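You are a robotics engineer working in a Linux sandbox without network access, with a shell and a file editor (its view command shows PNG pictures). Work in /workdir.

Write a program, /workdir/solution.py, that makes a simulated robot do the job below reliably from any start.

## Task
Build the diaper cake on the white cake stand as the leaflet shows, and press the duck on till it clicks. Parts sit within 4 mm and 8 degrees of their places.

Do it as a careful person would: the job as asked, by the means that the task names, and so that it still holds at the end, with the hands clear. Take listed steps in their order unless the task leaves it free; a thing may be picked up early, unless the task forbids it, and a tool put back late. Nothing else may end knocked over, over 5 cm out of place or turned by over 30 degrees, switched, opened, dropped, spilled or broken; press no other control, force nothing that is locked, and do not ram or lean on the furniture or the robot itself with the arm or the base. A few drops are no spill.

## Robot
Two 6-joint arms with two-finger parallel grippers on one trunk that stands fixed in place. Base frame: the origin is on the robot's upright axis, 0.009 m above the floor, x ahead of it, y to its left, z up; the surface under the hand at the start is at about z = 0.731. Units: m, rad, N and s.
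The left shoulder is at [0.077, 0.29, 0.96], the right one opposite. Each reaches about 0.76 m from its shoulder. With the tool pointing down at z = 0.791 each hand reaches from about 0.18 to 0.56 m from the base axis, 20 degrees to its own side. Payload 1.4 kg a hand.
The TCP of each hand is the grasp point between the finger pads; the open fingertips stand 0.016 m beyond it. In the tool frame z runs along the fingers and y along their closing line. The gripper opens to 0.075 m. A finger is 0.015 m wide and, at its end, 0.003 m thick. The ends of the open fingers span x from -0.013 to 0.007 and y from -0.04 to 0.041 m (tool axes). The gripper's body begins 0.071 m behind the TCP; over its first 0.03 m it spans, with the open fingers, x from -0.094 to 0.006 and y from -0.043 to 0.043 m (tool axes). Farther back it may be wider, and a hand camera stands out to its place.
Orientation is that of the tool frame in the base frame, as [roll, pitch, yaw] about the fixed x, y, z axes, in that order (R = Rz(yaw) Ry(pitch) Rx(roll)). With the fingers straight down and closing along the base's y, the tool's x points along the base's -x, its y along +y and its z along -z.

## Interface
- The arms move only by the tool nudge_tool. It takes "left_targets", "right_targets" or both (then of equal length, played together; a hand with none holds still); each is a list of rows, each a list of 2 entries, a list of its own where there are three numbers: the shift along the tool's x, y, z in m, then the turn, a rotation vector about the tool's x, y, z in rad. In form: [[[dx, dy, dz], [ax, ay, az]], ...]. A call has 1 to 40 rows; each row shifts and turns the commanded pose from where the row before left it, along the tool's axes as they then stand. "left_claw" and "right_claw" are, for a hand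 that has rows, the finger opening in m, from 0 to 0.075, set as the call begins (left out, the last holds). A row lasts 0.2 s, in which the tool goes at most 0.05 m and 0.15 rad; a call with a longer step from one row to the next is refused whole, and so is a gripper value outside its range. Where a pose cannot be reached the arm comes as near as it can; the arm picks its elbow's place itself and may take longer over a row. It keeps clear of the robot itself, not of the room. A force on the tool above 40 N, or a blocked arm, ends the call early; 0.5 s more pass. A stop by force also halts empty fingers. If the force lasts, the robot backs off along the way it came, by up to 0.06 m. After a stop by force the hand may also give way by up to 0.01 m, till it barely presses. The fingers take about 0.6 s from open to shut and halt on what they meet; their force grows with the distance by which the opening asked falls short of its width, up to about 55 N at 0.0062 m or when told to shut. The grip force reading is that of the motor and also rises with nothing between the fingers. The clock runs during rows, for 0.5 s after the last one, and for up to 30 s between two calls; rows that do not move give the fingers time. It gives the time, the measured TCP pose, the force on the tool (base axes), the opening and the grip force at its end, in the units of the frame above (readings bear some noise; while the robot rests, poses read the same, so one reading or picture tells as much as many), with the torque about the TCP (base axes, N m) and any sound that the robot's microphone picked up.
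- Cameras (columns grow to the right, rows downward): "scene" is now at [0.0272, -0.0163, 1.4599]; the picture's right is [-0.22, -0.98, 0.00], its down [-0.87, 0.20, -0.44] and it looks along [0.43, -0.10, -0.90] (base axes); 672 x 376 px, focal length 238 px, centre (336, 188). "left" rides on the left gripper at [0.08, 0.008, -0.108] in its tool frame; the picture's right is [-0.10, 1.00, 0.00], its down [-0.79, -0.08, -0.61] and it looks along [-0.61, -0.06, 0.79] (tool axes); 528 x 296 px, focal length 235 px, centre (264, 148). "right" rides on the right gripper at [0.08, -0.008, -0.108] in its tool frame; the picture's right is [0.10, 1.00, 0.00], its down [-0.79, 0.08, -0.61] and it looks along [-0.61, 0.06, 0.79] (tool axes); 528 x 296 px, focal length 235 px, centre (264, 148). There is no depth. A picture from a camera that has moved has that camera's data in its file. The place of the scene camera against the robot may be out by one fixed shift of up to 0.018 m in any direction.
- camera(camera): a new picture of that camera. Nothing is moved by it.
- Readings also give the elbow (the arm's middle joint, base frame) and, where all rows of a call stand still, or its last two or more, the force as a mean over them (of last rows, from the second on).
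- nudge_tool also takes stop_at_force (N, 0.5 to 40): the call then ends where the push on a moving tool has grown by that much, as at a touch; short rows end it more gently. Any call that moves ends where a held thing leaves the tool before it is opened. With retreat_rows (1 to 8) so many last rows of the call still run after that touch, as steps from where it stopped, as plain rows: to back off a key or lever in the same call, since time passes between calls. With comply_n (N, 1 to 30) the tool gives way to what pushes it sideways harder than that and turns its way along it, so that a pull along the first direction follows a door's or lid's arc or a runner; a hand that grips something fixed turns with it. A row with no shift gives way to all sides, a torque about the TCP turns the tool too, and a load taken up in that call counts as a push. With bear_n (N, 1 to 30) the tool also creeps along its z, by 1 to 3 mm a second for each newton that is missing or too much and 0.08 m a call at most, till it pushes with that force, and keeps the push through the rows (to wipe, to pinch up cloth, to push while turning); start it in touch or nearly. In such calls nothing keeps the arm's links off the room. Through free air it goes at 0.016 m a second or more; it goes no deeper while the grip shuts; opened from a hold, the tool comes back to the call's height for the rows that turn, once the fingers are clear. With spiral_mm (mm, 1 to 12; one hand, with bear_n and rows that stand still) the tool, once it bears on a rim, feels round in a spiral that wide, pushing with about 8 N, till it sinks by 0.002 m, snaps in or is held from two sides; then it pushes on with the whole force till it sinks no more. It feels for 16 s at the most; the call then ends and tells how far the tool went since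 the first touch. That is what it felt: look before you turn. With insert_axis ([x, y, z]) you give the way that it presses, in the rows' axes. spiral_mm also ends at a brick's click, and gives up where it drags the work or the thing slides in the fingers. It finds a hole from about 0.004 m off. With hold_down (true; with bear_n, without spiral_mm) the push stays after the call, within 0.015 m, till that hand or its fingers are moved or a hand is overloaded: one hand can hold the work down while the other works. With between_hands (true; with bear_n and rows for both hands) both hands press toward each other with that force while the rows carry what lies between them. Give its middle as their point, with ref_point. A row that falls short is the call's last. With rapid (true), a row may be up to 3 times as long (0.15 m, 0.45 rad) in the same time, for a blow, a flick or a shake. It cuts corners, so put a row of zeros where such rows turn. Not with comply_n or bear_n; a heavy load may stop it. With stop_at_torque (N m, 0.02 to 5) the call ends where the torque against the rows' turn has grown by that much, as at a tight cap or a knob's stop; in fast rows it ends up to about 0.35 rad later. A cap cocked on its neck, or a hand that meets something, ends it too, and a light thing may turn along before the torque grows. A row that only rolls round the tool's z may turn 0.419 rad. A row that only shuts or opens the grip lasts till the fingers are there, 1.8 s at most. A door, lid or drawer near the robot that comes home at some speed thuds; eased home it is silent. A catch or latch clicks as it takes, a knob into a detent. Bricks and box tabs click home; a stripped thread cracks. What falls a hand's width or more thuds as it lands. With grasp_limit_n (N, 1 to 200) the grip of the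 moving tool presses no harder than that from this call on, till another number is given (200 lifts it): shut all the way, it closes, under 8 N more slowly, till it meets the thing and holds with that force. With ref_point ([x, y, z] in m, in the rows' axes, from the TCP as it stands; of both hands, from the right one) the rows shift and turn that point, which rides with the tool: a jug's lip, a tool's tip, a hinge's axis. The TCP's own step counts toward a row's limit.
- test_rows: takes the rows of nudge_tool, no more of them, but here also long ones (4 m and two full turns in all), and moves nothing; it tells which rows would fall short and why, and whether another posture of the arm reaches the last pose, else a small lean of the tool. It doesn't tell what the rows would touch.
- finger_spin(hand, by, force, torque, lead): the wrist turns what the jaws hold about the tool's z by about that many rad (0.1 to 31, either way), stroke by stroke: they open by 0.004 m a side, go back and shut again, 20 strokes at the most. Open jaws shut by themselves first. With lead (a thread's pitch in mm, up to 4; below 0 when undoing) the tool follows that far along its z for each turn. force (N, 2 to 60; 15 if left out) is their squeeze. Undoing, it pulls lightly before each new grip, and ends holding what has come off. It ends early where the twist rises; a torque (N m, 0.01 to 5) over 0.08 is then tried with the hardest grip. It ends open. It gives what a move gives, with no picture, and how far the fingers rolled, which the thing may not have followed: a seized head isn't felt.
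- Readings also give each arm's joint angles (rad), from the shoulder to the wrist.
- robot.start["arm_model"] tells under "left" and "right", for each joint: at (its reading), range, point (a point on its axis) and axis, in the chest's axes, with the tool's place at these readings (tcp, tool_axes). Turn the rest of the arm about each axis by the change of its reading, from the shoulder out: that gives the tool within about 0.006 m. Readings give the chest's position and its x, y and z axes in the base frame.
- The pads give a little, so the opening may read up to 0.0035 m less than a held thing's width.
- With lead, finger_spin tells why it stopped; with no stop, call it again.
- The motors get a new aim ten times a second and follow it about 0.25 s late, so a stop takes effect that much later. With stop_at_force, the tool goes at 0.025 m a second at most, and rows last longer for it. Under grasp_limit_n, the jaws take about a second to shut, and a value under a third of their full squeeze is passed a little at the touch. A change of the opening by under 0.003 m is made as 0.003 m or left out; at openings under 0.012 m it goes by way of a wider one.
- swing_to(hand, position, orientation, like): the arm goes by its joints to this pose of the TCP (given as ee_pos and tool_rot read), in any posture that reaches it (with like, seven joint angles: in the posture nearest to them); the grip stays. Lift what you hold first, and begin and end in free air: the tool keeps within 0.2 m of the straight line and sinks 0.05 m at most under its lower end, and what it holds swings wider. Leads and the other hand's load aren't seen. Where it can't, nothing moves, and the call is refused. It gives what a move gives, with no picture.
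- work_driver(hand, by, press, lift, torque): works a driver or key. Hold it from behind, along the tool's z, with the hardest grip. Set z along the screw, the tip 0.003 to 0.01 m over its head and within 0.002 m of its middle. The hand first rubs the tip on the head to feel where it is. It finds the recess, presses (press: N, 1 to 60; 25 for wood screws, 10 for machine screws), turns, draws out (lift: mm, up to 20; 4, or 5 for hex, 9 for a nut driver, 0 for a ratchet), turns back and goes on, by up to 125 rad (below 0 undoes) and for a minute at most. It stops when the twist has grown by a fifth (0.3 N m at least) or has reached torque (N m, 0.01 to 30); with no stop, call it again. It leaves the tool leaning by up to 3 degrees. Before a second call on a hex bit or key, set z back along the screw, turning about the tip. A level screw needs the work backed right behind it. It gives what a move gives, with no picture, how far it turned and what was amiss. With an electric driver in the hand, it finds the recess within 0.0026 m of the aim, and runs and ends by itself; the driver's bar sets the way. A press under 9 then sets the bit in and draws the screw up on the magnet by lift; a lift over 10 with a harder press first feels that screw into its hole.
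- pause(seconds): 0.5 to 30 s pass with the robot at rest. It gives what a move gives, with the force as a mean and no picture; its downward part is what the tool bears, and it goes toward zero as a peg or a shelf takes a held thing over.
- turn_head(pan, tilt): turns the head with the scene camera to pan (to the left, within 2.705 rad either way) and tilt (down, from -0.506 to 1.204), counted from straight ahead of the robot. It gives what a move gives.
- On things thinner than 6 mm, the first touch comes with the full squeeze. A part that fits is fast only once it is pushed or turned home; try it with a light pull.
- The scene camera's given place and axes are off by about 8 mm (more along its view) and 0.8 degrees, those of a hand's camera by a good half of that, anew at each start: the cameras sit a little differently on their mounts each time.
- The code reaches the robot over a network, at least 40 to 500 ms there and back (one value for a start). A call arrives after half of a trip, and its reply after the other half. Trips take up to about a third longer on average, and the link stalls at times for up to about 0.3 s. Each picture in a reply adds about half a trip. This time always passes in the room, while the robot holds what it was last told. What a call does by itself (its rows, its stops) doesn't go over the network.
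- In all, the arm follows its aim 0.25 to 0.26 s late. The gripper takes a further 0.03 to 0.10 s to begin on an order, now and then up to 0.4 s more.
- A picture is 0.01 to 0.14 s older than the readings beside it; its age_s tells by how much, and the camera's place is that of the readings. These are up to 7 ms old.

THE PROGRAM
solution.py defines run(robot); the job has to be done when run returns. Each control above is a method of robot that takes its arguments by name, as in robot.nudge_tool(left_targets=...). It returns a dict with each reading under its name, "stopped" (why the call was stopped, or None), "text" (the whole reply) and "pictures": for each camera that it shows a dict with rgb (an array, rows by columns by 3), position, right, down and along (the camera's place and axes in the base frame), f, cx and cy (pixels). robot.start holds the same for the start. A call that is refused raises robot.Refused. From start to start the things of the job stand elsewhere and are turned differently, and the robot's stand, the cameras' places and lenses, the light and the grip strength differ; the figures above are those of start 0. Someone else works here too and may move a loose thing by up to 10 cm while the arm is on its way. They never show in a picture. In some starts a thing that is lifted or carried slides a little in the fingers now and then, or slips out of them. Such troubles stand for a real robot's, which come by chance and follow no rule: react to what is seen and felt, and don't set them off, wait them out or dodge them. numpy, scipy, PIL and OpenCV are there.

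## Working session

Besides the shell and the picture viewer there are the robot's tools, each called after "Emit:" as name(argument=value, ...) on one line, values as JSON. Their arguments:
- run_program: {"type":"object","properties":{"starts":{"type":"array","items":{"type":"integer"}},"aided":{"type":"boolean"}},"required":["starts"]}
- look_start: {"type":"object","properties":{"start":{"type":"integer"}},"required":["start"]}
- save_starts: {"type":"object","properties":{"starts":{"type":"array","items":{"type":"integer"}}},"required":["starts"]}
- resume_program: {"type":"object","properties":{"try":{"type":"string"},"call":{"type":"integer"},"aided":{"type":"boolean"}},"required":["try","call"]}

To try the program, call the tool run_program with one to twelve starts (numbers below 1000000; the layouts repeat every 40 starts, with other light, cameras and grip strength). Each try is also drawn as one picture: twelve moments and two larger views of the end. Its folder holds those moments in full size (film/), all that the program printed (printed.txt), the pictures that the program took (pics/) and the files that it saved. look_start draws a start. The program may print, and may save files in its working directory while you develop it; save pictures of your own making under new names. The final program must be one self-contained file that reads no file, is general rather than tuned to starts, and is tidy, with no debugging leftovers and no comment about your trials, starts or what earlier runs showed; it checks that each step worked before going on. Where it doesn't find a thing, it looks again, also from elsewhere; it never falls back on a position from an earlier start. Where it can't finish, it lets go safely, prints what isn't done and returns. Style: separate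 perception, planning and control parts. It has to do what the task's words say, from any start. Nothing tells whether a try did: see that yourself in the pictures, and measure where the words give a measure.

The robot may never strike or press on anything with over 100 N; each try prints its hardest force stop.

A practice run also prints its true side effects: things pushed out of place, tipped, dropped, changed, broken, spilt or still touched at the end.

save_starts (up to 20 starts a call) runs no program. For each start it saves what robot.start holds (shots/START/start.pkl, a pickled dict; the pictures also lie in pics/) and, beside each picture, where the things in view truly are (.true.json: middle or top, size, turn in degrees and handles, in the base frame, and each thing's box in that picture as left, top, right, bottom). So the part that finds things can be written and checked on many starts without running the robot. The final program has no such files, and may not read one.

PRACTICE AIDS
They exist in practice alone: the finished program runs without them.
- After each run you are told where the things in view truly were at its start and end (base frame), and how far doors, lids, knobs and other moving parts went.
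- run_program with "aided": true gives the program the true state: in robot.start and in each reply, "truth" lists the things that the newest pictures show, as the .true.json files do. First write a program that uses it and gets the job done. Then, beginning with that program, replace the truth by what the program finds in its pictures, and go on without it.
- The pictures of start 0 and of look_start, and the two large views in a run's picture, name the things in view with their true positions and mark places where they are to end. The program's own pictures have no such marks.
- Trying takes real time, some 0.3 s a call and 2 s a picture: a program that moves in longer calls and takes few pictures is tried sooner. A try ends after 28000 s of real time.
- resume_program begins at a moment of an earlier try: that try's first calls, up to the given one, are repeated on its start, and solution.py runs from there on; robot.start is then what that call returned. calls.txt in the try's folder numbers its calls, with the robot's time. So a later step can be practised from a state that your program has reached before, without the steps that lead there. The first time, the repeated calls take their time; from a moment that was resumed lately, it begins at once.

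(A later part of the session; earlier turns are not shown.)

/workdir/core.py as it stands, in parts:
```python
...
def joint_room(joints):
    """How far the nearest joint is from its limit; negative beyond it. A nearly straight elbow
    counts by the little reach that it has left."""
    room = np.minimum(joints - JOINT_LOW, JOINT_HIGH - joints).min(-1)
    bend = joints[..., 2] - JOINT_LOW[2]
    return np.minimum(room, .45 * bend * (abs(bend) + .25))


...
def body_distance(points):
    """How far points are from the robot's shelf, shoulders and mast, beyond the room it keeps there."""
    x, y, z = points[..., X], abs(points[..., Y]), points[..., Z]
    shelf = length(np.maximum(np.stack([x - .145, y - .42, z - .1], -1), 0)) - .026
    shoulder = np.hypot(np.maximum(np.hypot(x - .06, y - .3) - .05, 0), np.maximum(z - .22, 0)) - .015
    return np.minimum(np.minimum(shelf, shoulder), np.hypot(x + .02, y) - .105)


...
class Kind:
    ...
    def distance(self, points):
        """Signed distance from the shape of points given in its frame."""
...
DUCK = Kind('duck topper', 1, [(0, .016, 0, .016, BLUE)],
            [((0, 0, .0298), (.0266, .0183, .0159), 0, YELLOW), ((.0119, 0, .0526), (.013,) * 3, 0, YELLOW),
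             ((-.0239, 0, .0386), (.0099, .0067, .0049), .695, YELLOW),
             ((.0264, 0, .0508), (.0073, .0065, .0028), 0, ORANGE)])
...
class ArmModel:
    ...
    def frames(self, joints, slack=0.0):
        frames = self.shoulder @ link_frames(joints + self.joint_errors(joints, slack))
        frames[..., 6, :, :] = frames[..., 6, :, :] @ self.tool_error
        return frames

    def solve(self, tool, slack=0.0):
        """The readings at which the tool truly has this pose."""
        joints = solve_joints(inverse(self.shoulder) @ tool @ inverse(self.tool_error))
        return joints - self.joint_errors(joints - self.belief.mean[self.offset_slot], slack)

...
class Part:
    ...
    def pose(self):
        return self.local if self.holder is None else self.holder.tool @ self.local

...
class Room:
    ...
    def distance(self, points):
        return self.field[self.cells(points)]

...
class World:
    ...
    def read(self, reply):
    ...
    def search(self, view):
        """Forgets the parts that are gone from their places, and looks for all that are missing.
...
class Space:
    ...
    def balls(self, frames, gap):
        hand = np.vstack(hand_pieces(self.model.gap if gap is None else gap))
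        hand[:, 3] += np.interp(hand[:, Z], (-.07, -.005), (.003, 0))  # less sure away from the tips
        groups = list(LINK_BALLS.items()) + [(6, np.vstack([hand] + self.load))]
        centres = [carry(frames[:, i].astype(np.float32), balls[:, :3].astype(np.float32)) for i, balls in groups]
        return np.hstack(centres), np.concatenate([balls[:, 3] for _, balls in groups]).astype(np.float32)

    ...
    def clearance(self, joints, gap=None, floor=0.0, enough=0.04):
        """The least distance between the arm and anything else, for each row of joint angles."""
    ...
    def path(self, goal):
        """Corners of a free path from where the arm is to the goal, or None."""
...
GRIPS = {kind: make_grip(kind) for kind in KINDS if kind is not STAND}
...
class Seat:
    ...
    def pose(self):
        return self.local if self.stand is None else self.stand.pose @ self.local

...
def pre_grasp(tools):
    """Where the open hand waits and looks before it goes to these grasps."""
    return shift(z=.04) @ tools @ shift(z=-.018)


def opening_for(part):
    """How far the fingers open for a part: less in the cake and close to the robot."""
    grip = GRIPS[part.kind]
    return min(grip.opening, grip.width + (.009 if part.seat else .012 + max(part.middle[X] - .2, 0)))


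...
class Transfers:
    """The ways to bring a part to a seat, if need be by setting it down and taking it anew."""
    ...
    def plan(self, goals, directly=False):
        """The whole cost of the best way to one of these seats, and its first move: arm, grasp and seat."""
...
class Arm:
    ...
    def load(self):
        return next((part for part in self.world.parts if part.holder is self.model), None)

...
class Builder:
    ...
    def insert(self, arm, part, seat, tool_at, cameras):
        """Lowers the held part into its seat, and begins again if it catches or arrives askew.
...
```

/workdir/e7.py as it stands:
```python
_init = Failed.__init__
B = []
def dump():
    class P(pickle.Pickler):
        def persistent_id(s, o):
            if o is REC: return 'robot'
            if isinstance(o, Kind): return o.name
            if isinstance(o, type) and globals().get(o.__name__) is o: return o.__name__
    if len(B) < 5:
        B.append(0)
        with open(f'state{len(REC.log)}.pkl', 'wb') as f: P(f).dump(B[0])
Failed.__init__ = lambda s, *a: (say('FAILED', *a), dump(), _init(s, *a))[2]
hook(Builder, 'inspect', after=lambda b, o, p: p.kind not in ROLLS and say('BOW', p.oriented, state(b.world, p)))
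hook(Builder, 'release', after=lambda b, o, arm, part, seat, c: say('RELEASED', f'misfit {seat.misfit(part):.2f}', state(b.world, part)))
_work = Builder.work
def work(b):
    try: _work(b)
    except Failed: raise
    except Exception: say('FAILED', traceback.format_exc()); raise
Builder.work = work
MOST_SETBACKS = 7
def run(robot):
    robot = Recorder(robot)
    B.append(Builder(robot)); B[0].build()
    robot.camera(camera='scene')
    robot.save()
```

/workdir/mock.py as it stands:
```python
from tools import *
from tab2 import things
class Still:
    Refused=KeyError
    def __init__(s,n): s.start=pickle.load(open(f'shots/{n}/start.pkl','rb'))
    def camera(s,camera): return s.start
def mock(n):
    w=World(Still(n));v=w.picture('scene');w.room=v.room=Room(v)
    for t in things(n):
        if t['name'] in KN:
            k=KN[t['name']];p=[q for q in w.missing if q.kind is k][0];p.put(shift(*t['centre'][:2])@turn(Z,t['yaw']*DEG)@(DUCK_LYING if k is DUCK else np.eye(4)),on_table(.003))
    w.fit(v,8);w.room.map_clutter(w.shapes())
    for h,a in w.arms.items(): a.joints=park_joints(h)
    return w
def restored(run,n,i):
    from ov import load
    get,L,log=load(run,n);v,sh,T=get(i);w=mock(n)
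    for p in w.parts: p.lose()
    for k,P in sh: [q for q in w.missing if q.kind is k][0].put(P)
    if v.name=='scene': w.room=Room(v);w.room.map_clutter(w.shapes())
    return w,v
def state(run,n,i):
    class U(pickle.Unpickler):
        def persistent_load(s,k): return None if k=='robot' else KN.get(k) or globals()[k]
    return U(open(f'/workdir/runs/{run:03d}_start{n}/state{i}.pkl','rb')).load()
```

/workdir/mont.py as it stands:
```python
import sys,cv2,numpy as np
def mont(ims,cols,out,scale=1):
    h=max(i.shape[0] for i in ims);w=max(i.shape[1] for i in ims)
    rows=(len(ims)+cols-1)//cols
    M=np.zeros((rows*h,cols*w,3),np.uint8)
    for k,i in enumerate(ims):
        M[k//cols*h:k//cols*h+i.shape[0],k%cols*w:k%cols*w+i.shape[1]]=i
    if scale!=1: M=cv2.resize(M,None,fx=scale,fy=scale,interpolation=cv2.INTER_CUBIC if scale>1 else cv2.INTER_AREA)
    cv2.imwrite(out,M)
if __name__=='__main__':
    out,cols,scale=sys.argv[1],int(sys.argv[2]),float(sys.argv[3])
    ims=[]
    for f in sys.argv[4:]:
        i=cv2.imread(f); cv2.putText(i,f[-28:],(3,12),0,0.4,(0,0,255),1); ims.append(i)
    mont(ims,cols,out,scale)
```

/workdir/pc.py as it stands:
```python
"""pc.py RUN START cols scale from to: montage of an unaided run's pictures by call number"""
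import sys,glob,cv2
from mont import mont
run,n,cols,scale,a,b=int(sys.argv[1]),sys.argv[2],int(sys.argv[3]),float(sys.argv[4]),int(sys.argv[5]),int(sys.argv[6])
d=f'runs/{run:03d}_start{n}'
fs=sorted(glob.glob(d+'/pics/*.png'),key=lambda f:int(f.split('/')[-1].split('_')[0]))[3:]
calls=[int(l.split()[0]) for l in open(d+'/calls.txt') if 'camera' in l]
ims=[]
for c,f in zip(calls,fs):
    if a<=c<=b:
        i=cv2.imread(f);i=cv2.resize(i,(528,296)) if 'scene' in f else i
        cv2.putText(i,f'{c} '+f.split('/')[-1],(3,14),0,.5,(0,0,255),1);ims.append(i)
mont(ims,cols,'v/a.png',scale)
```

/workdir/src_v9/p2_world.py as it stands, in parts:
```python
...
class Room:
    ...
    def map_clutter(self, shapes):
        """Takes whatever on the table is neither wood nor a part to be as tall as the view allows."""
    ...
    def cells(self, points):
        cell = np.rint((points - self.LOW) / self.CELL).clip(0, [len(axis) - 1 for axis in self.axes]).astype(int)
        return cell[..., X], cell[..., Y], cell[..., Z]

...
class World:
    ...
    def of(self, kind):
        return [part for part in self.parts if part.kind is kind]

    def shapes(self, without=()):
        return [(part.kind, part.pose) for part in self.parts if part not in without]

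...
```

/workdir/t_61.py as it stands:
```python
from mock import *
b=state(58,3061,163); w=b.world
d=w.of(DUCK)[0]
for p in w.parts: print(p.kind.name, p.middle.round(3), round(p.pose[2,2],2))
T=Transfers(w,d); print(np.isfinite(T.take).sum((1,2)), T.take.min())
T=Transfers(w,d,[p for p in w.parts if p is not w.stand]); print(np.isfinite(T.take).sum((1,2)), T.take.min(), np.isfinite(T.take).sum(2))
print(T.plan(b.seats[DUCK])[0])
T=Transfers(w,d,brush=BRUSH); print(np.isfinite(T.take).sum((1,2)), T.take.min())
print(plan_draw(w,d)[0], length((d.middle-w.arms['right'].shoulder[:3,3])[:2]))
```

```bash
cd /workdir && grep -n "class Room" -A100 src/p*.py | cut -d- -f3- | cut -c1-130; cat >> t_61.py <<'E'
sp=T.spaces[1]; sp.brush=0
tools=d.pose@GRIPS[DUCK].tools[:,0]
for i,t in enumerate(tools):
    q=sp.model.solve(np.array([pre_grasp(t),t]))
    if joint_room(q).min()>0: 
        c,r=sp.balls(sp.model.frames(q),opening_for(d))
        print(i, joint_room(q).round(2), (sp.clearance(q,opening_for(d))*1000).round(1), ((c[...,2]-r).min(1)*1000).round(1), ((w.room.distance(c)-r-.004).min(1)*1000).round(1))
E
python t_61.py | tail -50
```

```text
src/p2_world.py:91:class Room:
    """The table and all that is not a part, as the scene camera sees them."""
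    CELL = 0.01
    LOW, HIGH = np.array([-.2, -1, 0]), np.array([1.1, 1, .7])
    CLUTTER_HEIGHT = 0.28

    def __init__(self, view):
        self.view = view
        self.wood = cv2.morphologyEx((view.colours[..., WOOD] > .6).astype(np.uint8), cv2.MORPH_OPEN, np.ones((3, 3)))
        _, labels, stats, _ = cv2.connectedComponentsWithStats(self.wood)
        large = (labels > 0) & (stats[labels, cv2.CC_STAT_AREA] > 1500)
        corners = cv2.convexHull(np.argwhere(large)[:, ::-1].astype(np.int32))
        hull = cv2.fillConvexPoly(np.zeros_like(self.wood), corners, 1)
        self.axes = [np.arange(low, high, self.CELL) for low, high in zip(self.LOW, self.HIGH)]
        self.floor = grid(*self.axes[:2], [0]).reshape(len(self.axes[X]), -1, 3)
        self.table = hull[view.index(view.project(self.floor))] > 0
        self.table &= (abs(view.project(self.floor) - view.centre) < view.centre).all(-1)
        self.spots = self.floor[self.table][:, :2]
        self.inland = ndimage.distance_transform_edt(self.table, self.CELL)  # how far the table's edge is
        self.bare, self.field, self.free = self.table, None, None

    def map_clutter(self, shapes):
        """Takes whatever on the table is neither wood nor a part to be as tall as the view allows."""
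        view = self.view
        strange = (self.wood == 0) & view.clear & ~ndimage.binary_dilation(covered(view, shapes), iterations=2)
        strange = ndimage.binary_closing(ndimage.binary_opening(strange, np.ones((5, 5))), np.ones((9, 9)))
        cells = grid(*self.axes).reshape(self.floor.shape[:2] + (-1, 3))
        solid = np.logical_and.accumulate(strange[view.index(view.project(cells))], 2)
        solid &= (self.table & (body_distance(self.floor) > .02))[..., None] & (cells[..., Z] < self.CLUTTER_HEIGHT)
        self.field = ndimage.distance_transform_edt(~solid, self.CELL).astype(np.float32) - self.CELL / 2
        seen = view.shows(view.project(self.floor))
        self.bare = self.table & ~solid[..., 0]
        self.free = ndimage.distance_transform_edt(self.bare & seen, self.CELL)[self.table]

    def cells(self, points):
        cell = np.rint((points - self.LOW) / self.CELL).clip(0, [len(axis) - 1 for axis in self.axes]).astype(int)
        return cell[..., X], cell[..., Y], cell[..., Z]

    def distance(self, points):
        return self.field[self.cells(points)]

    def brink(self, points, margin):
        """How much nearer the points are to the table's edge than this margin."""
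        return np.maximum(margin - self.inland[self.cells(points)[:2]], 0)

    def shows_table(self, eye, rays):
        """Which rays end on the bare table, rather than on the pale wall, floor or leaflet."""
        return self.bare[self.cells(eye - rays * eye[Z] / np.minimum(rays[:, Z:], -1e-3))[:2]]


class Explanation(NamedTuple):
    """Something that may have happened unnoticed, and what it takes to believe it."""
    witnesses: list  # the parts whose outlines tell of it
    allow: Callable  # loosens the belief accordingly
    needless: float = 0.85  # the share of those outlines with which it is not even tried
    reach: int = 36  # how many pixels away the outlines are then looked for
    least_gain: int = 8  # how many more of their points have to be found
    least_share: float = 0.45


WORK_AREA = 0.45  # how far from the stand parts are likely to be


class World:
    """What is known about the arms and the parts, and the looking that keeps it up to date."""

    def __init__(self, robot):
        self.robot, self.belief = robot, Belief()
        self.arms = {side: ArmModel(self.belief, side) for side in SIDES}
        self.head_slot = self.belief.new_slot(all_ways(.012, .012))
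        self.belief.loosen([self.head_slot] + [arm.shoulder_slot for arm in self.arms.values()], [0, 0, .007, 0, 0, 0])
        self.inventory = [Part(self.belief, kind) for kind in KINDS for _ in range(kind.count)]
        self.stand, self.room = self.inventory[0], None
        self.clicked = False  # whether the duck has been heard to click
        self.vacant = False  # where the table has ever been seen free of clutter
        self.refuted = []  # poses at which, since the last survey, a part has turned out not to be
        self.balances = {name: np.zeros(2) for name in ('scene', *SIDES)}
        self.read(robot.start)
        for side, arm in self.arms.items():
            tool = arm.nominal_shoulder @ link_frames(arm.joints)[6]
            arm.mount = inverse(tool) @ View(robot.start['pictures'][side], side, self.balances[side]).pose

    def read(self, reply):
        for side, arm in self.arms.items():
            tool = make_pose(reply[side + '_ee_pos'], Rotation.from_euler('xyz', reply[side + '_tool_rot']))
            joints = solve_joints(inverse(arm.nominal_shoulder) @ shift(z=-TABLE_HEIGHT) @ tool)
            arm.loosen(.0012 * np.sqrt(abs(joints - arm.joints)))
            arm.joints, arm.gap = joints, reply[side + '_finger_gap']
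        if any(sound in (reply.get('heard') or '') for sound in ('click', 'snap')):
            self.clicked |= any(length(duck.middle - self.stand.middle - [0, 0, .128]) < .02 for duck in self.of(DUCK))

    @property
    def parts(self):
        return [part for part in self.inventory if part.anchor is not None]

    @property
    def missing(self):
        return [part for part in self.inventory if part.anchor is None]

    @property
    def cake(self):
cake stand [ 0.62 -0.03  0.1 ] 1.0
ribbon band [0.61 0.19 0.02] 1.0
cake tier [ 0.81 -0.22  0.02] 1.0
duck topper [ 0.53 -0.51  0.02] -0.27
terry roll [ 0.58 -0.19  0.04] 1.0
terry roll [ 0.6  -0.28  0.04] 1.0
terry roll [0.4  0.09 0.04] 1.0
terry roll [ 0.45 -0.06  0.04] 1.0
diaper roll [0.4  0.17 0.04] 1.0
diaper roll [0.46 0.26 0.04] 1.0
diaper roll [0.42 0.33 0.04] 1.0
diaper roll [0.41 0.02 0.04] 1.0
diaper roll [0.64 0.36 0.04] 1.0
diaper roll [ 0.5  -0.22  0.04] 1.0
diaper roll [0.5  0.13 0.04] 1.0
[0 1] 5.855132718420174
[0 1] 5.855132718420174 [[0 0 0 0 0 0 0 0 0 0 0 0 0 0 0 0 0 0 0 0 0 0 0 0 0 0 0 0 0 0 0 0 0 0 0 0 0 0 0 0 0 0 0 0 0 0 0 0 0 0 0 0 0 0 0 0 0 0 0 0 0 0 0 0 0 0 0 0 0 0 0 0 0 0 0 0 0 0 0 0 0 0 0 0 0 0 0 0 0 0 0 0 0 0 0 0 0 0
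  0 0 0 0]
 [0 1 0 0 0 0 0 0 0 0 0 0 0 0 0 0 0 0 0 0 0 0 0 0 0 0 0 0 0 0 0 0 0 0 0 0 0 0 0 0 0 0 0 0 0 0 0 0 0 0 0 0 0 0 0 0 0 0 0 0 0 0 0 0 0 0 0 0 0 0 0 0 0 0 0 0 0 0 0 0 0 0 0 0 0 0 0 0 0 0 0 0 0 0 0 0 0 0
  0 0 0 0]]
inf
[0 1] 5.855132718420174
inf 0.5055006537120367
0 [0.1  0.07] [ 40.  -10.1] [ 42.8 -10.1] [46.7 -0.1]
1 [0.09 0.07] [32.8  2.4] [58.1  2.4] [32.8 15.7]
2 [0.04 0.03] [-8. -8.] [61.2  3.7] [-8. -8.]
59 [0.11 0.17] [-20.4 -20.4] [60.2  2.8] [-20.4 -20.4]
60 [0.28 0.34] [ -0.4 -10.4] [58.1  1.7] [ -0.4 -10.4]
61 [0.45 0.49] [19.6  0.8] [55.7  0.8] [19.6  9.6]
62 [0.61 0.64] [39.6  0.7] [53.6  0.7] [39.6 19.4]
63 [0.59 0.6 ] [40.  -2.3] [48.2 -2.3] [56.9 14. ]
73 [0.47 0.51] [-15.4 -17. ] [61.4  4.5] [-15.4 -17. ]
74 [0.52 0.56] [-10.3 -10.3] [61.4  4.5] [-10.3 -10.3]
75 [0.55 0.58] [-10.4 -20.4] [61.4  4.5] [-10.4 -20.4]
79 [0.86 0.88] [-24.6 -18.7] [58.1  3.4] [-24.6 -18.7]
80 [1. 1.] [-12.4  -6.3] [58.1  3.4] [-12.4  -6.3]
81 [1.08 1.07] [-6.3 -2.4] [58.1  3.4] [-6.3 -2.4]
85 [1.01 1.02] [-37. -37.] [56.5  3.1] [-37. -37.]
86 [1.13 1.15] [-12.4 -12.4] [56.5  3.1] [-12.4 -12.4]
87 [1.07 1.09] [-10.2  -6. ] [56.5  3.1] [-10.2  -6. ]
91 [0.93 0.95] [-24.6 -32.9] [55.1  3. ] [-24.6 -32.9]
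92 [1.01 1.05] [-12.4 -12.4] [55.1  3. ] [-12.4 -12.4]
93 [0.94 0.98] [-10.3  -6.1] [55.1  3. ] [-10.3  -6.1]
```

```bash
cd /workdir && cat > t_61b.py <<'E'
from mock import *
b=state(58,3061,163); w=b.world; r=w.room
solid=r.field<0
h=solid.sum(2)
img=np.zeros(h.shape+(3,),np.uint8); img[r.table]=(80,120,160); img[h>0]=np.c_[np.zeros((h>0).sum()),np.zeros((h>0).sum()),(100+h[h>0]*5).clip(0,255)]
for p in w.parts:
    i,j,_=r.cells(p.middle); img[i,j]=(0,255,0)
img=cv2.resize(img[::-1,::-1],None,fx=5,fy=5,interpolation=cv2.INTER_NEAREST)
v=r.view
a=cv2.cvtColor(np.ascontiguousarray(v.rgb if hasattr(v,'rgb') else np.zeros((376,672,3),np.uint8)).astype(np.uint8),cv2.COLOR_RGB2BGR)
strange=(r.wood==0)&v.clear
a2=a.copy(); a2[r.wood>0]=(0,128,255); a2[~v.clear]//=3
print(vars(v).keys())
o=np.zeros((650+376,1344,3),np.uint8); o[:650,:1000]=img[:650,:1000]; o[650:,:672]=a; o[650:,672:]=a2
cv2.imwrite('v/a.png',o)
E
python t_61b.py; grep -n "def survey" -A50 src/p2_world.py
```

```text
dict_keys(['name', 'rgb', 'room', 'size', 'focal', 'centre', 'pose', 'told_pose', 'colours', 'screen', 'support'])
324:    def survey(self):
325-        """Takes stock of the table with the scene camera. The arms should be out of its way."""
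326-        view = self.look('scene', self.stand) if self.stand in self.parts else self.picture('scene')
327-        self.room = view.room = Room(view)
328-        return self.search(view)
329-
330-    def loosen_cake(self, whole, each=0.0):
331-        """Allows for the stand having slid with all that is on it, and for that having shifted.
332-        Only in a longer slide does the stand turn much."""
333-        self.belief.loosen([part.slot for part in self.cake], on_table(whole))
334-        spin = np.zeros(len(self.belief.mean))
335-        for part in self.cake:
336-            spin[part.slot] = 600 * whole ** 2 * np.r_[np.cross([0, 0, 1], part.middle - self.stand.middle), 0, 0, 1]
337-            part.loosen(on_table(each * bool(part.seat)))
338-        self.belief.cov += np.outer(spin, spin)
339-
340-    def follow_cake(self, view):
341-        """Shifts the whole cake to where the view shows it."""
342-        steps = grid(*[np.arange(-.12, .121, .005)] * 2, [0])
343-        best = best_motion(view, [(part.kind, part.pose) for part in self.cake], shift(*steps.T))
344-        for part in self.cake:
345-            self.belief.mean[part.slot[:3]] += steps[best]
346-        self.loosen_cake(.006)
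347-
348-    def explanations(self, view, suspect):
349-        """What may have happened if some parts fit the view badly, the likeliest first."""
350-        if view.name in self.arms:
351-            yield Explanation(self.parts, lambda: self.arms[view.name].loosen(.008), reach=30, least_gain=28)
352-        if suspect is self.stand:
353-            if borne_out(view.support, self.cake)[0] > 40:
354-                yield Explanation(self.cake, lambda: self.loosen_cake(.008), least_gain=15, least_share=.6)
355-                yield Explanation(self.cake, lambda: self.follow_cake(view), .5, 18, least_gain=40, least_share=.75)
356-        elif suspect and suspect.holder and suspect.holder.side != view.name:
357-            yield Explanation([suspect], lambda: suspect.holder.loosen(.01), reach=30)
358-        elif suspect:
359-            least, far = (.7, all_ways(.004, .1)) if suspect.seat else (.45, 0)
360-            yield Explanation([suspect], lambda: suspect.loosen(suspect.doubt), least_share=least)
361-            yield Explanation([suspect], lambda: suspect.loosen(2.5 * suspect.doubt + far), .6, 70, least_share=least)
362-        for part in self.parts:
363-            if part not in (suspect, self.stand) and not part.holder and view.support[part][0] > 30:
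364-                yield Explanation([part], lambda: part.loosen(part.doubt), .45, least_share=.7)
365-
366-    def look(self, name, suspect=None):
367-        """Corrects the belief by a new picture. The suspect part may have been moved or have slid in
368-        the fingers; that is believed if the picture then fits clearly better."""
369-        view = self.picture(name)
370-        if name in self.arms and not self.arms[name].calibrated:
371-            turning, cov = self.arms[name].effect()[3:], self.belief.cov
372-            gain = cov @ turning.T @ np.linalg.inv(turning @ cov @ turning.T + np.eye(3) * .01 ** 2)
373-            self.belief.mean += gain @ rough_turn(view, self.shapes())
374-            self.arms[name].calibrated = True
```

View /workdir/v/a.png

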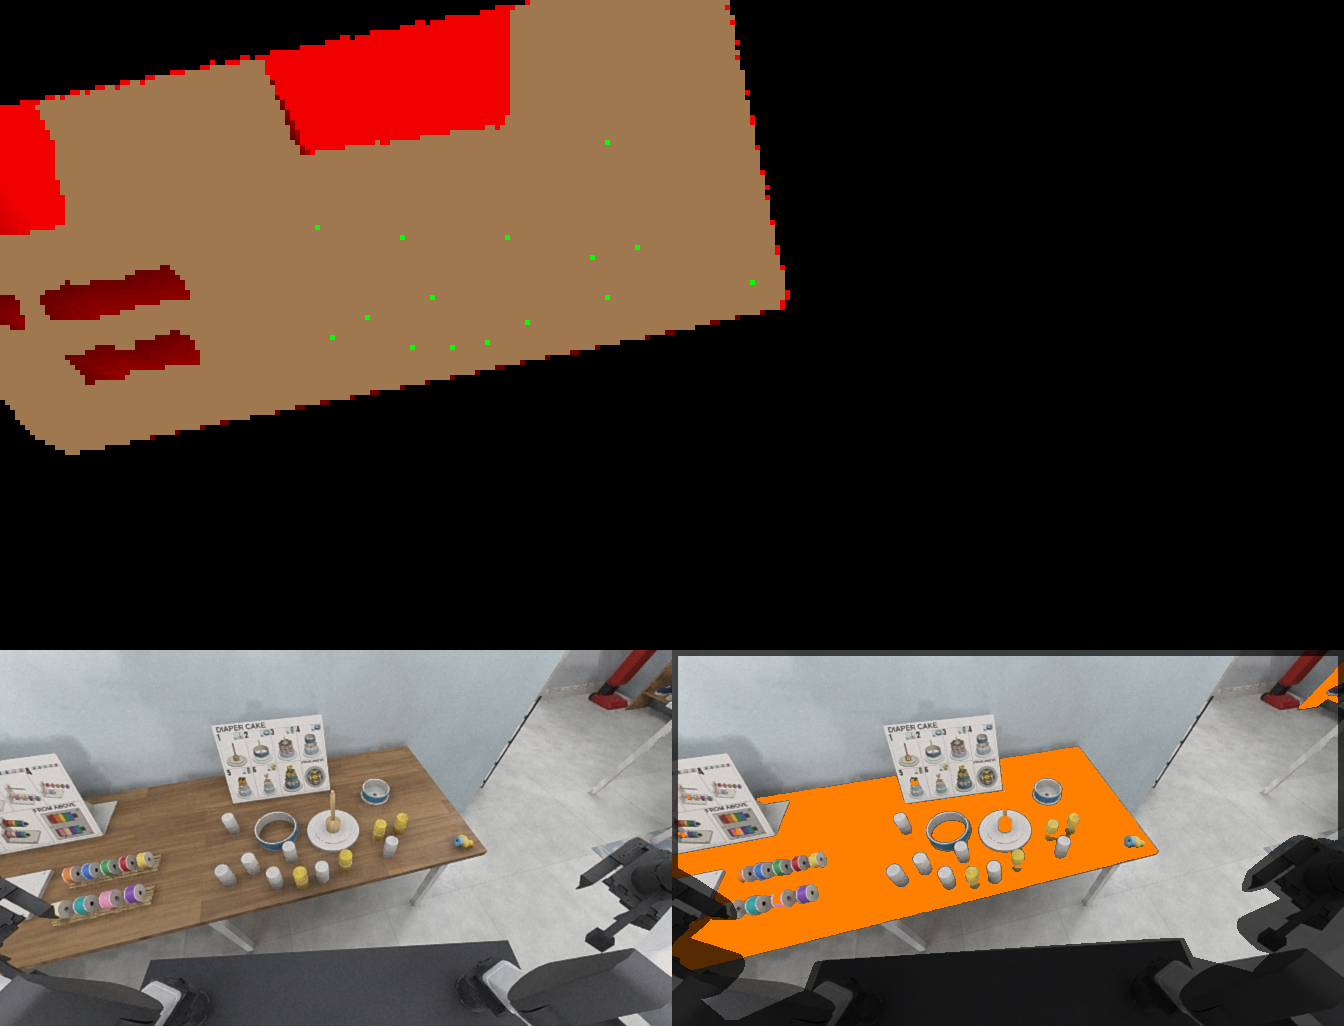

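```bash
cd /workdir && python - <<'E'
import sys; sys.path.insert(0,'/workdir'); from ed import *
sub('p2','''        solid &= (self.table & (body_distance(self.floor) > .02))[..., None] & (cells[..., Z] < self.CLUTTER_HEIGHT)
''','''        inside = np.maximum(self.inland, np.roll(self.inland, 3, X)) > .025  # of the edges, only the far one has a wall
        solid &= (self.table & inside & (body_distance(self.floor) > .02))[..., None]
        solid &= cells[..., Z] < self.CLUTTER_HEIGHT
''')
E
python build.py >/dev/null; cat > t_61.py <<'E'
from mock import *
b=state(58,3061,163); w=b.world
w.room.map_clutter(w.shapes())
d=w.of(DUCK)[0]
T=Transfers(w,d); print(np.isfinite(T.take).sum((1,2)), T.take.min())
print(T.plan(b.seats[DUCK])[0])
E
python t_61.py; grep -n "map_clutter" -B12 -A12 src/p2_world.py | sed -n 40,90p; ./tr.sh 58 3056 0 400 | grep -n -B12 -A40 '!!' | cut -c1-200
```

```text
[ 0 16] 3.510328152566228
40.83518861168987
319-        self.vacant, self.refuted = self.vacant | self.room.bare, []
320-        for _, kind, pose in sorted(hunches, key=lambda hunch: -hunch[0]):
321-            spot = pose[:2] @ [0, 0, kind.height / 2, 1]
322-            if all(length(spot - other) > .06 or kind is not sought for sought, other in spots):
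323-                spots.append((kind, spot))
324-        return spots
325-
326-    def survey(self):
327-        """Takes stock of the table with the scene camera. The arms should be out of its way."""
328-        view = self.look('scene', self.stand) if self.stand in self.parts else self.picture('scene')
329-        self.room = view.room = Room(view)
330-        return self.search(view)
53-64 PLACE cake [0. 0. 200.2] yaw 84
54-68 scene all 430 0.99 part 11 0.91  [3.4 -0.3 267.7] yaw 84 tilt 0.6 e [-0.6 -0.3 0.7] ty 82 t 1
55-69 grip (0, 20) 0.0519 17.1
56-70 right all 153 0.79 part 119 0.73  [3.8 -1.6 266.5] yaw 84 tilt 1.1 e [-0.2 -1.6 -0.5] ty 82 t 1
57-71 left all 398 0.96 part 65 0.94  [3.8 -1.6 266.5] yaw 84 tilt 1.0 e [-0.2 -1.6 -0.5] ty 82 t 1
58-72 settle [-0.4 -0.7 -2.4]
59-73 glide [-0.4 0.7 -0.4] z 238
60-74 right all 165 0.91 part 112 0.87  [4. 0.4 249.4] yaw 89 tilt 6.0 e [4. -1.6 0.4] ty 83 t 1
61-75 left all 396 0.92 part 62 0.73  [-0.1 2.7 248.1] yaw 89 tilt 6.0 e [-0.1 0.7 -0.9] ty 83 t 1
62-83 settle [-1.4 -1.1 -3.3]
63-84 glide [-0.6 -1.3 0.5] z 230
64-85 glide [0.8 -1. 4.9] z 225
65:86 !! {'stopped': 'stopped in row 6 (right hand): the held thing left the tool; the commanded pose is now the measured one', 'heard': 'thud', 'stopped in row 6 (right han
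66-87 FAILED the right arm did not get there: stopped in row 6 (right hand): the held thing left the tool; the commanded pose is now the measured one
67-88 glide [-3. -4.6 -24.8] z 237
68-89 glide [-3.1 -7.2 -30.1] z 254
69:91 !! {'stopped': 'stopped in row 5 (right hand): the held thing left the tool; the commanded pose is now the measured one', 'stopped in row 5 (right hand)': 'the held th
70-92 FAILED the duck topper has slipped out of the fingers
71-93 glide [-0.2 -0.9 0.2] z 312
72-97 scene all 691 0.93 
73-97 scene all 0 0.00 
74-99 right all 423 0.93 
75-99 right all 0 0.00 
76-99 BOW True  [79.1 -118. 17. ] yaw 83 tilt 105.9 e [3.1 1. 1. ] ty 81 t 107
77-99 PICK right duck topper [483. -206. 17.] pitch 0 q [0.3 0.9 1.4 0.9 0. -1.3] t=485 cpu=85
78-102 scene all 678 0.98 part 13 1.00  [78.4 -118. 17. ] yaw 83 tilt 105.9 e [2.4 1. 1. ] ty 81 t 107
79-103 right all 416 0.99 part 132 0.98  [78.8 -118.6 17. ] yaw 83 tilt 105.9 e [2.8 0.4 1. ] ty 81 t 107
80-104 glide [-0.1 -0.6 -0.6] z 51
81-104 settle [-0.1 -0.6 -0.6]
82-105 glide [-0.3 -0.4 -0.8] z 41
83-106 glide [-1.2 -0.7 -0.4] z 31
84-107 glide [0.5 0.6 -0.4] z 26
85-108 glide [-0.6 0.1 -1. ] z 23
86-108 settle [-0.6 0.1 -1. ]
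87-109 grip (0, 6) 0.0698 4.1
88-110 grip (0, 6) 0.0698 4.7
89-111 glide [-3.9 -1.3 -5. ] z 52
90-112 right all 367 0.99 part 134 0.99  [75.8 -120.3 41.5] yaw 83 tilt 108.7 e [2.8 -0.3 0.5] ty 82 t 107
91-112 PLACE table [307.8 -381.4 26. ] yaw 50
92-114 right all 511 0.98 part 150 0.99  [-71.7 -315.4 56. ] yaw 49 tilt 106.6 e [5.3 -4.4 0. ] ty 48 t 104
93-115 glide [-0.7 -1.1 -0.3] z 34
94-115 settle [-0.5 -0.9 -0.1]
95-116 glide [-1.4 -0.1 -1.8] z 25
96-117 glide [-0.3 -0. 0.4] z 22
97-118 grip (np.float64(0.0898),) 0.0749 0.1
98-119 glide [-1.9 0.1 -1.1] z 47
99-120 glide [-0. 1.6 0.2] z 79
100-121 right all 513 0.98 part 163 0.98  [-69.5 -314.8 17. ] yaw 50 tilt 105.9 e [5.5 -3.8 1. ] ty 48 t 107
101-121 RELEASED misfit 0.51  [-69.5 -314.8 17. ] yaw 50 tilt 105.9 e [5.5 -3.8 1. ] ty 48 t 107
102-121 BOW True  [-69.5 -314.8 17. ] yaw 50 tilt 105.9 e [5.5 -3.8 1. ] ty 48 t 107
103-121 PICK right duck topper [334. -403. 17.] pitch 17 q [-0.5 0.8 1.8 0.9 -0.1 0.2] t=507 cpu=86
104-123 scene all 768 0.99 part 57 1.00  [-70. -313.7 17. ] yaw 50 tilt 105.9 e [5. -2.7 1. ] ty 48 t 107
105-124 right all 375 0.99 part 150 0.99  [-70. -314.3 17. ] yaw 50 tilt 105.9 e [5. -3.3 1. ] ty 48 t 107
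106-125 glide [-0.2 -0.1 0.7] z 54
107-125 settle [-0.2 -0.1 0.7]
108-126 glide [0.1 -0.5 -0.3] z 44
109-127 glide [0.8 -1.2 -0. ] z 34
--
138-165 left all 328 0.97 part 105 0.96  [-0.1 0.8 233. ] yaw 85 tilt 0.0 e [-0.1 -0.2 0. ] ty 84 t 0
139-168 right all 558 0.98 part 118 0.96  [-0.1 0.5 233. ] yaw 85 tilt 0.0 e [-0.1 -0.5 0. ] ty 84 t 0
140-168 BOW True  [-0.1 0.5 233. ] yaw 85 tilt 0.0 e [-0.1 -0.5 0. ] ty 84 t 0
141-170 grip (0,) 0.0 41.7
142-172 right all 104 0.99 part 104 0.99  [-0.1 0.5 233. ] yaw 85 tilt 0.0 e [-0.1 -0.5 0. ] ty 84 t 0
143-173 left all 213 0.94 part 112 0.90  [-0.1 0.5 233. ] yaw 85 tilt 0.0 e [-0.1 -0.5 0. ] ty 84 t 0
144-174 glide [1.2 2. 2.9] z 277
145-175 settle [0. -0.1 1.2]
146-176 glide [-0. 0.4 -1. ] z 268
147-177 glide [-0.1 0.6 -0.2] z 258
148-178 glide [-0.2 0.6 0.6] z 253
149-179 glide [-0.1 0.3 0.4] z 250
150:184 !! {'heard': 'snap'}
151-186 glide [0.9 1.5 -0.4] z 284
```

```bash
cd /workdir && cat > t_56.py <<'E'
import pickle,sys
log=pickle.load(open(f'runs/{int(sys.argv[1]):03d}_start{sys.argv[2]}/log.pkl','rb'))
print(type(log), type(log[0]), len(log))
import numpy as np
for i in range(int(sys.argv[3]),int(sys.argv[4])):
    e=log[i]
    r=e[-1] if isinstance(e,(tuple,list)) else e
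    r=r.get('reply',r)
    print(i,{k:(np.round(v,4).tolist() if not isinstance(v,(str,type(None))) else v) for k,v in r.items() if k in('time','right_finger_gap','right_grip_force','right_ee_pos','right_contact_force','stopped','heard')}, [(t['name'],np.round(t['centre'],3).tolist()) for t in r.get('truth',[]) if t['name'] in('duck topper','cake stand')])
E
python t_56.py 58 3056 73 95; python pc.py 58 3056 4 0.6 68 99
```

```text
<class 'tuple'> <class 'list'> 2Traceback (most recent call last):
  File "/workdir/t_56.py", line 6, in <module>
    e=log[i]
      ~~~^^^
IndexError: tuple index out of range
```

View /workdir/v/a.png

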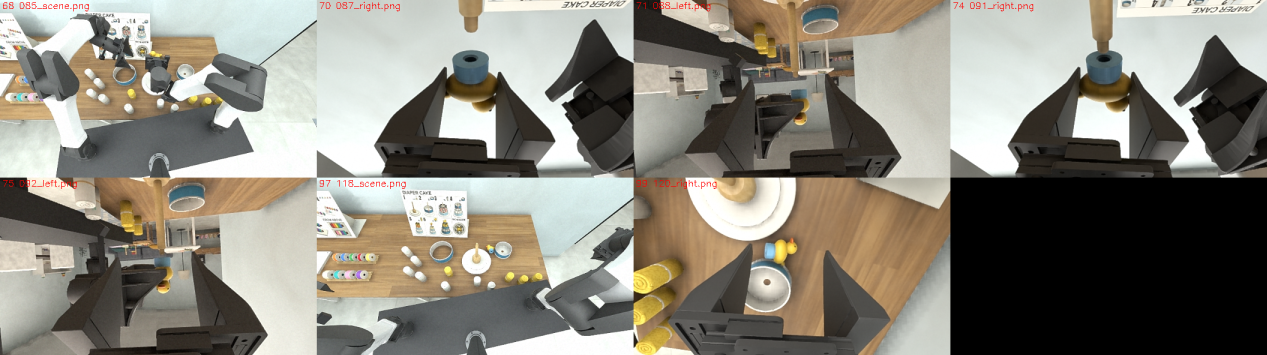

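```bash
cd /workdir && cat lg.py | head -20; sed -i 's/^print(type.*/log=log[0]/' t_56.py; python t_56.py 58 3056 73 95 | cut -c1-420
```

```text
"""lg.py RUN START side name from to: readings and truth of a named part"""
import pickle,sys,numpy as np
run,s,side,name,a,b=sys.argv[1:7]
log,looks=pickle.load(open(f'runs/{int(run):03d}_start{s}/log.pkl','rb'));S=None
for i in range(int(a)-1,min(int(b),len(log))):
    n,kw,o=log[i]
    if n!='nudge_tool' or side+'_targets' not in kw: continue
    T=[t for t in o.get('truth') or [] if name in t['name']];S=([t for t in o.get('truth') or [] if 'cake stand' in t['name']] or [S])[0]
    p=np.array(o[side+'_ee_pos']);t=min(T,key=lambda t:np.linalg.norm(t['centre']-p)) if T else None
    print(i+1,len(kw[side+'_targets']),(p*1e3).round(1).tolist(),'F',o[side+'_contact_force'],o[side+'_finger_gap'],t and (((np.array(t['centre'])-S['centre'])*1e3).round().astype(int).tolist(),int(t['yaw']),t['tilt']),S and S['centre'],o.get('heard') or '')
73 {'stopped': None} [('cake stand', [0.419, -0.07, 0.836]), ('duck topper', [0.419, -0.068, 0.98])]
74 {'stopped': None} [('cake stand', [0.419, -0.07, 0.836]), ('duck topper', [0.419, -0.068, 0.98])]
75 {'stopped': None, 'time': 169.2, 'right_ee_pos': [0.4242, -0.0694, 0.9564], 'right_contact_force': [0.0, -1.5, 3.4], 'right_finger_gap': 0.0519, 'right_grip_force': 16.4} [('cake stand', [0.419, -0.07, 0.836]), ('duck topper', [0.42, -0.071, 0.975])]
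76 {'stopped': None, 'time': 170.8, 'right_ee_pos': [0.4245, -0.0692, 0.9582], 'right_contact_force': [2.4, 0.4, 1.6], 'right_finger_gap': 0.0519, 'right_grip_force': 16.5} [('cake stand', [0.419, -0.07, 0.836]), ('duck topper', [0.42, -0.071, 0.977])]
77 {'stopped': None, 'time': 172.5, 'right_ee_pos': [0.4239, -0.0702, 0.96], 'right_contact_force': [0.4, 0.6, 1.8], 'right_finger_gap': 0.0519, 'right_grip_force': 16.3} [('cake stand', [0.419, -0.07, 0.836]), ('duck topper', [0.42, -0.072, 0.978])]
78 {'stopped': None, 'time': 174.1, 'right_ee_pos': [0.4243, -0.0699, 0.9589], 'right_contact_force': [1.3, 0.5, 1.4], 'right_finger_gap': 0.0519, 'right_grip_force': 16.5} [('cake stand', [0.419, -0.07, 0.836]), ('duck topper', [0.42, -0.071, 0.977])]
79 {'stopped': None, 'time': 175.8, 'right_ee_pos': [0.4244, -0.0693, 0.9577], 'right_contact_force': [1.3, 0.4, 2.5], 'right_finger_gap': 0.0519, 'right_grip_force': 16.5} [('cake stand', [0.419, -0.07, 0.836]), ('duck topper', [0.42, -0.071, 0.976])]
80 {'stopped': None, 'time': 177.4, 'right_ee_pos': [0.4252, -0.0676, 0.9566], 'right_contact_force': [0.5, 0.2, 3.1], 'right_finger_gap': 0.0519, 'right_grip_force': 16.3} [('cake stand', [0.419, -0.07, 0.836]), ('duck topper', [0.421, -0.069, 0.975])]
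81 {'stopped': None, 'time': 179.0, 'right_ee_pos': [0.4241, -0.0692, 0.9558], 'right_contact_force': [0.3, 0.9, 0.8], 'right_finger_gap': 0.0519, 'right_grip_force': 16.8} [('cake stand', [0.419, -0.07, 0.836]), ('duck topper', [0.42, -0.071, 0.974])]
82 {'stopped': None, 'time': 180.7, 'right_ee_pos': [0.4235, -0.0698, 0.9586], 'right_contact_force': [0.5, -1.3, 3.0], 'right_finger_gap': 0.0519, 'right_grip_force': 17.1} [('cake stand', [0.419, -0.07, 0.836]), ('duck topper', [0.419, -0.071, 0.977])]
83 {'stopped': None, 'time': 181.7, 'right_ee_pos': [0.4239, -0.0703, 0.9555], 'right_contact_force': [0.0, -1.4, 5.2], 'right_finger_gap': 0.0519, 'right_grip_force': 16.3} [('cake stand', [0.419, -0.07, 0.836]), ('duck topper', [0.419, -0.071, 0.974])]
84 {'stopped': None, 'time': 183.2, 'right_ee_pos': [0.4253, -0.0701, 0.955], 'right_contact_force': [-0.4, -3.7, 15.5], 'right_finger_gap': 0.0519, 'right_grip_force': 15.9} [('cake stand', [0.419, -0.07, 0.836]), ('duck topper', [0.421, -0.071, 0.974])]
85 {'stopped': 'stopped in row 6 (right hand): the held thing left the tool; the commanded pose is now the measured one', 'time': 186.5, 'right_ee_pos': [0.4214, -0.0718, 0.9247], 'right_contact_force': [1.2, -0.7, 0.6], 'right_finger_gap': 0.0234, 'right_grip_force': 0.1, 'heard': 'thud'} [('cake stand', [0.419, -0.07, 0.836]), ('duck topper', [0.473, -0.205, 0.75])]
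86 {'stopped': None, 'time': 188.2, 'right_ee_pos': [0.4221, -0.07, 0.9252], 'right_contact_force': [0.9, 0.9, 0.9], 'right_finger_gap': 0.0156, 'right_grip_force': 15.7} [('cake stand', [0.418, -0.071, 0.836]), ('duck topper', [0.473, -0.205, 0.75])]
87 {'stopped': None, 'time': 190.0, 'right_ee_pos': [0.4211, -0.0739, 0.9372], 'right_contact_force': [0.7, 1.3, -9.1], 'right_finger_gap': 0.0156, 'right_grip_force': 15.5} [('cake stand', [0.418, -0.074, 0.847]), ('duck topper', [0.473, -0.205, 0.75])]
88 {'stopped': None, 'time': 192.1, 'right_ee_pos': [0.421, -0.0764, 0.9492], 'right_contact_force': [-0.9, -0.5, -8.2], 'right_finger_gap': 0.0156, 'right_grip_force': 16.1} [('cake stand', [0.416, -0.077, 0.859]), ('duck topper', [0.473, -0.205, 0.75])]
89 {'stopped': None, 'time': 198.3, 'right_ee_pos': [0.4209, -0.0762, 0.9492], 'right_contact_force': [-0.5, -0.6, -8.0], 'right_finger_gap': 0.0156, 'right_grip_force': 15.2} [('cake stand', [0.416, -0.077, 0.859]), ('duck topper', [0.473, -0.205, 0.75])]
90 {'stopped': 'stopped in row 5 (right hand): the held thing left the tool; the commanded pose is now the measured one', 'time': 200.3, 'right_ee_pos': [0.4107, -0.0938, 0.9983], 'right_contact_force': [-0.3, -0.5, 1.2], 'right_finger_gap': 0.0, 'right_grip_force': 30.9} [('cake stand', [0.404, -0.092, 0.836]), ('duck topper', [0.48, -0.211, 0.747])]
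91 {'stopped': None, 'time': 202.0, 'right_ee_pos': [0.4107, -0.0937, 0.9983], 'right_contact_force': [0.4, -0.2, 1.1], 'right_finger_gap': 0.0, 'right_grip_force': 31.3} [('cake stand', [0.404, -0.092, 0.836]), ('duck topper', [0.48, -0.211, 0.747])]
92 {'stopped': None, 'time': 203.8, 'right_ee_pos': [0.4106, -0.0949, 1.0387], 'right_contact_force': [0.3, 0.3, -2.7], 'right_finger_gap': 0.0, 'right_grip_force': 30.9} [('cake stand', [0.404, -0.092, 0.836]), ('duck topper', [0.48, -0.211, 0.747])]
93 {'stopped': None, 'time': 208.5, 'right_ee_pos': [0.1795, -0.5114, 1.0521], 'right_contact_force': [1.3, 1.6, -2.0], 'right_finger_gap': 0.0, 'right_grip_force': 31.3} [('cake stand', [0.404, -0.092, 0.836]), ('duck topper', [0.48, -0.211, 0.747])]
94 {'stopped': None, 'time': 210.7, 'right_ee_pos': [0.1817, -0.513, 1.06], 'right_contact_force': [-1.2, -1.1, 2.2], 'right_finger_gap': 0.0, 'right_grip_force': 30.8} [('cake stand', [0.404, -0.092, 0.836]), ('duck topper', [0.48, -0.211, 0.747])]
```

```bash
cd /workdir && grep -n "Slipped" src/*.py dbg.py e7.py; grep -n "class Part" -A48 src/p*.py | cut -d- -f3- ; cat > t_df.py <<'E'
import pickle,glob,re,numpy as np,os
rows=[]
for d in sorted(glob.glob('runs/0[45]*_start*')):
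    if not os.path.exists(d+'/trace.txt') or not os.path.exists(d+'/log.pkl'): continue
    L=open(d+'/trace.txt').read().split('\n')
    idx=[i for i,l in enumerate(L) if 'PLACE cake' in l and '200.2' in l]
    if not idx: continue
    log=pickle.load(open(d+'/log.pkl','rb'))[0]
    for i in idx:
        out=[];st=0
        for l in L[i+1:i+70]:
            w=l.split()
            if len(w)<2: break
            if w[1] in('RELEASED','PICK'): break
            if w[1]=='settle': st+=1
            if w[1]=='grip' and st>=2: break
            if st>=2 and w[1] in('glide','settle','!!'):
                n,kw,o=log[int(w[0])-1]
                if n!='nudge_tool': continue
                side='left' if 'left_targets' in kw else 'right'
                m=re.search(r'\[([^\]]*)\]',l)
                mz=float(m.group(1).split()[2]) if w[1]!='!!' else 99
                out.append(f"{w[1][0]}{mz:.0f}:{o[side+'_contact_force'][2]:.0f}"+('X' if 'left the' in l else ''))
        print(d[5:], ' '.join(out)[:170])
E
python t_df.py > v/df.txt; wc -l v/df.txt; tail -90 v/df.txt
```

```text
src/p0_model.py:31:class Slipped(Failed):
src/p4_control.py:107:                raise Slipped(f'the {part.kind.name} has slipped out of the fingers')
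src/p5_job.py:235:        except Slipped:
src/p1_see.py:142:class Part:
    """A part, with its pose in the world or, while held, in the holder's tool frame."""

    def __init__(self, belief, kind):
        self.belief, self.kind = belief, kind
        self.slot = belief.new_slot(np.zeros(6))
        self.anchor = self.pivot = self.holder = None
        self.seat = None  # its place in the cake, while it is there
        self.lost_at = None  # the seat at which it went missing
        self.oriented = kind not in RINGS  # a ring's yaw is known only once its bow is seen
        self.inspected = False  # whether a ring's bow has been looked for since it was set down
        self.placings = 0

    def lose(self):
        self.lost_at = self.seat or self.lost_at
        self.anchor = self.holder = self.seat = None
        self.oriented, self.inspected = self.kind not in RINGS, False

    def put(self, pose, spread=0.0, holder=None):
        self.anchor, self.holder = pose if holder is None else inverse(holder.tool) @ pose, holder
        self.pivot = shift(*pose[:3] @ [0, 0, self.kind.height / 2, 1]) if holder is None else np.eye(4)
        self.belief.restart(self.slot, spread)

    def loosen(self, spread):
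        self.belief.loosen([self.slot], spread)

    @property
    def local(self):
        return displaced(self.pivot, self.belief.mean[self.slot]) @ inverse(self.pivot) @ self.anchor

    @property
    def pose(self):
        return self.local if self.holder is None else self.holder.tool @ self.local

    @property
    def middle(self):
        return self.pose[:3] @ [0, 0, self.kind.height / 2, 1]

    @property
    def doubt(self):
        """How it can have moved unnoticed: between the pads, or on its support."""
        if self.holder:
            return np.array([.006, .0005, .006, .02, .15, .02]) if self.kind is not DUCK else all_ways(.004, .15)
        if self.seat:
            return on_table(.0007 if self.kind in PEGGED else .004, .15 * (self.kind is DUCK))
        return on_table(.012, .15 * (self.pose[Z, Z] < .9 or self.kind is DUCK))

    def effect(self):
        if self.holder is None:
54 v/df.txt
042_start141 g-1:-1 g-2:-0 g2:-1
042_start181 s0:1 g5:1 g-3:1 g1:-1
042_start221 s-2:-1 g2:-1 g1:0 g-0:2
042_start261 
042_start261 s1:-0 g-2:0 g3:1 g6:2 g6:0 g-1:3
042_start261 s-1:1 g-0:2 g4:2 g6:2 g6:2 g7:4 g2:-2
042_start261 s1:1 g-3:2 g2:-1 g0:3
042_start30 s-2:0 g-0:0 g-1:1 g1:2
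042_start35 s0:1 g-1:2 g4:2 g7:3 g2:2
044_start181 s0:-0 g3:0 g5:0 g4:-1 g-1:2
044_start181 s-1:2 g1:2 g-0:2 g-0:2
044_start200 s-0:1 g1:4 g-0:2 g0:1
044_start200 s-0:1 g-0:2 g-0:2 g-1:-1
044_start212 s0:1 g0:2 g1:2 g0:2
044_start212 s-0:-2 g2:2 g-0:1 g-1:2
044_start230 s0:1 g2:1 g5:1 g3:2 g-0:-0
044_start230 s-0:2 g-2:1 g0:1 g0:0
044_start233 s-9:3 g-7:3 g-3:4 !99:12 g-3:12 !99:1
049_start1019 s-0:2 g2:2 g3:2 g5:4 g5:5 g5:5 g4:-1 g-0:1
049_start1021 s-0:2 g-1:2 g4:-0 g3:2 g1:3
052_start1053 s-0:0 g-1:0 g1:1 g-0:1
053_start2001 s-1:1 g1:-0 g5:2 g7:2 g7:4 g7:4 g-2:-2 s-0:1 g-1:-1 g3:2 g6:2 g6:3 g6:2 g-1:-3
053_start2004 s2:0 g10:0 g1:1 g3:2 g5:2 g6:3 g4:3 g-0:-2
053_start2007 s-1:0 g0:1 g5:2 g5:2 g5:3 g8:2 g7:4 g7:4 g-2:-2 s1:1 g1:-0 g4:3 g6:2 g1:4
053_start2010 s-2:2 g-1:2 g-0:1 g0:2
053_start2013 s-0:1 g1:1 g6:2 g6:4 g-0:1 g1:2
053_start2016 s0:2 g3:3 g8:2 g8:1 g8:2 g6:-5 g2:0
053_start2019 s0:-0 g-2:1 g0:2 g-0:3
053_start2022 
053_start2025 s-2:-0 g-1:3 g2:1 g5:2 g5:1 g5:2 g-0:-2
053_start2025 s0:2 g-1:2 g4:2 g6:1 g6:0 g5:3 g0:-4
053_start2028 s1:1 g0:1 g4:2 g0:3
053_start2031 s-1:1 g1:1 g5:2 g7:1 g7:3 g6:4 g1:-1
053_start2034 s1:1 g-1:2 g2:3 g5:0 g-1:2
056_start3010 s-1:2 g-0:1 g3:2 g5:2 g5:3 g5:3 g1:-2
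056_start3011 s1:3 g-1:1 g3:2 g5:4 g-0:2
056_start3050 s-2:0 g-0:1 g2:3 g5:3 g5:3 g5:3 g4:-0 g3:1 g-1:1
056_start3051 s1:1 g0:2 g3:3 g6:3 g-0:3
056_start3051 s1:2 g-1:3 g3:2 g6:1 g6:1 g5:1 g-1:-3
058_start3012 s0:1 g1:2 g3:1 g-1:3
058_start3020 s0:-0 g0:1 g3:4 g-2:4
058_start3021 s1:2 g-2:1 g-1:0 g1:-0
058_start3043 s-1:-1 g6:2 g2:1 g6:2 g5:2 g8:4 g8:3 g7:4 g0:-4
058_start3052 s-0:1 g1:2 g4:3 g5:3 g-2:2
058_start3052 
058_start3052 s-0:1 g-1:1 g1:1 g1:2
058_start3056 s-3:3 g0:5 g5:16 !99:1X g-25:-9 g-30:-8 !99:1X g0:-3
058_start3056 s0:1 g-1:2 g0:3 g-1:2
058_start3060 s0:2 g-2:1 g3:3 g5:5 g-2:6
058_start3060 s-0:1 g0:2 g2:2 g5:1 g5:4 g5:3 g0:-3
058_start3062 s-1:-0 g0:2 g3:2 g4:2 g2:1
058_start3064 s1:0 g-1:2 g2:0 g5:2 g5:2 g5:2 g0:-2
058_start3091 s0:2 g2:0 g2:2 g5:0 g-1:1
058_start3101 s-11:-0 g-8:0 g-4:-0 g-1:1
```

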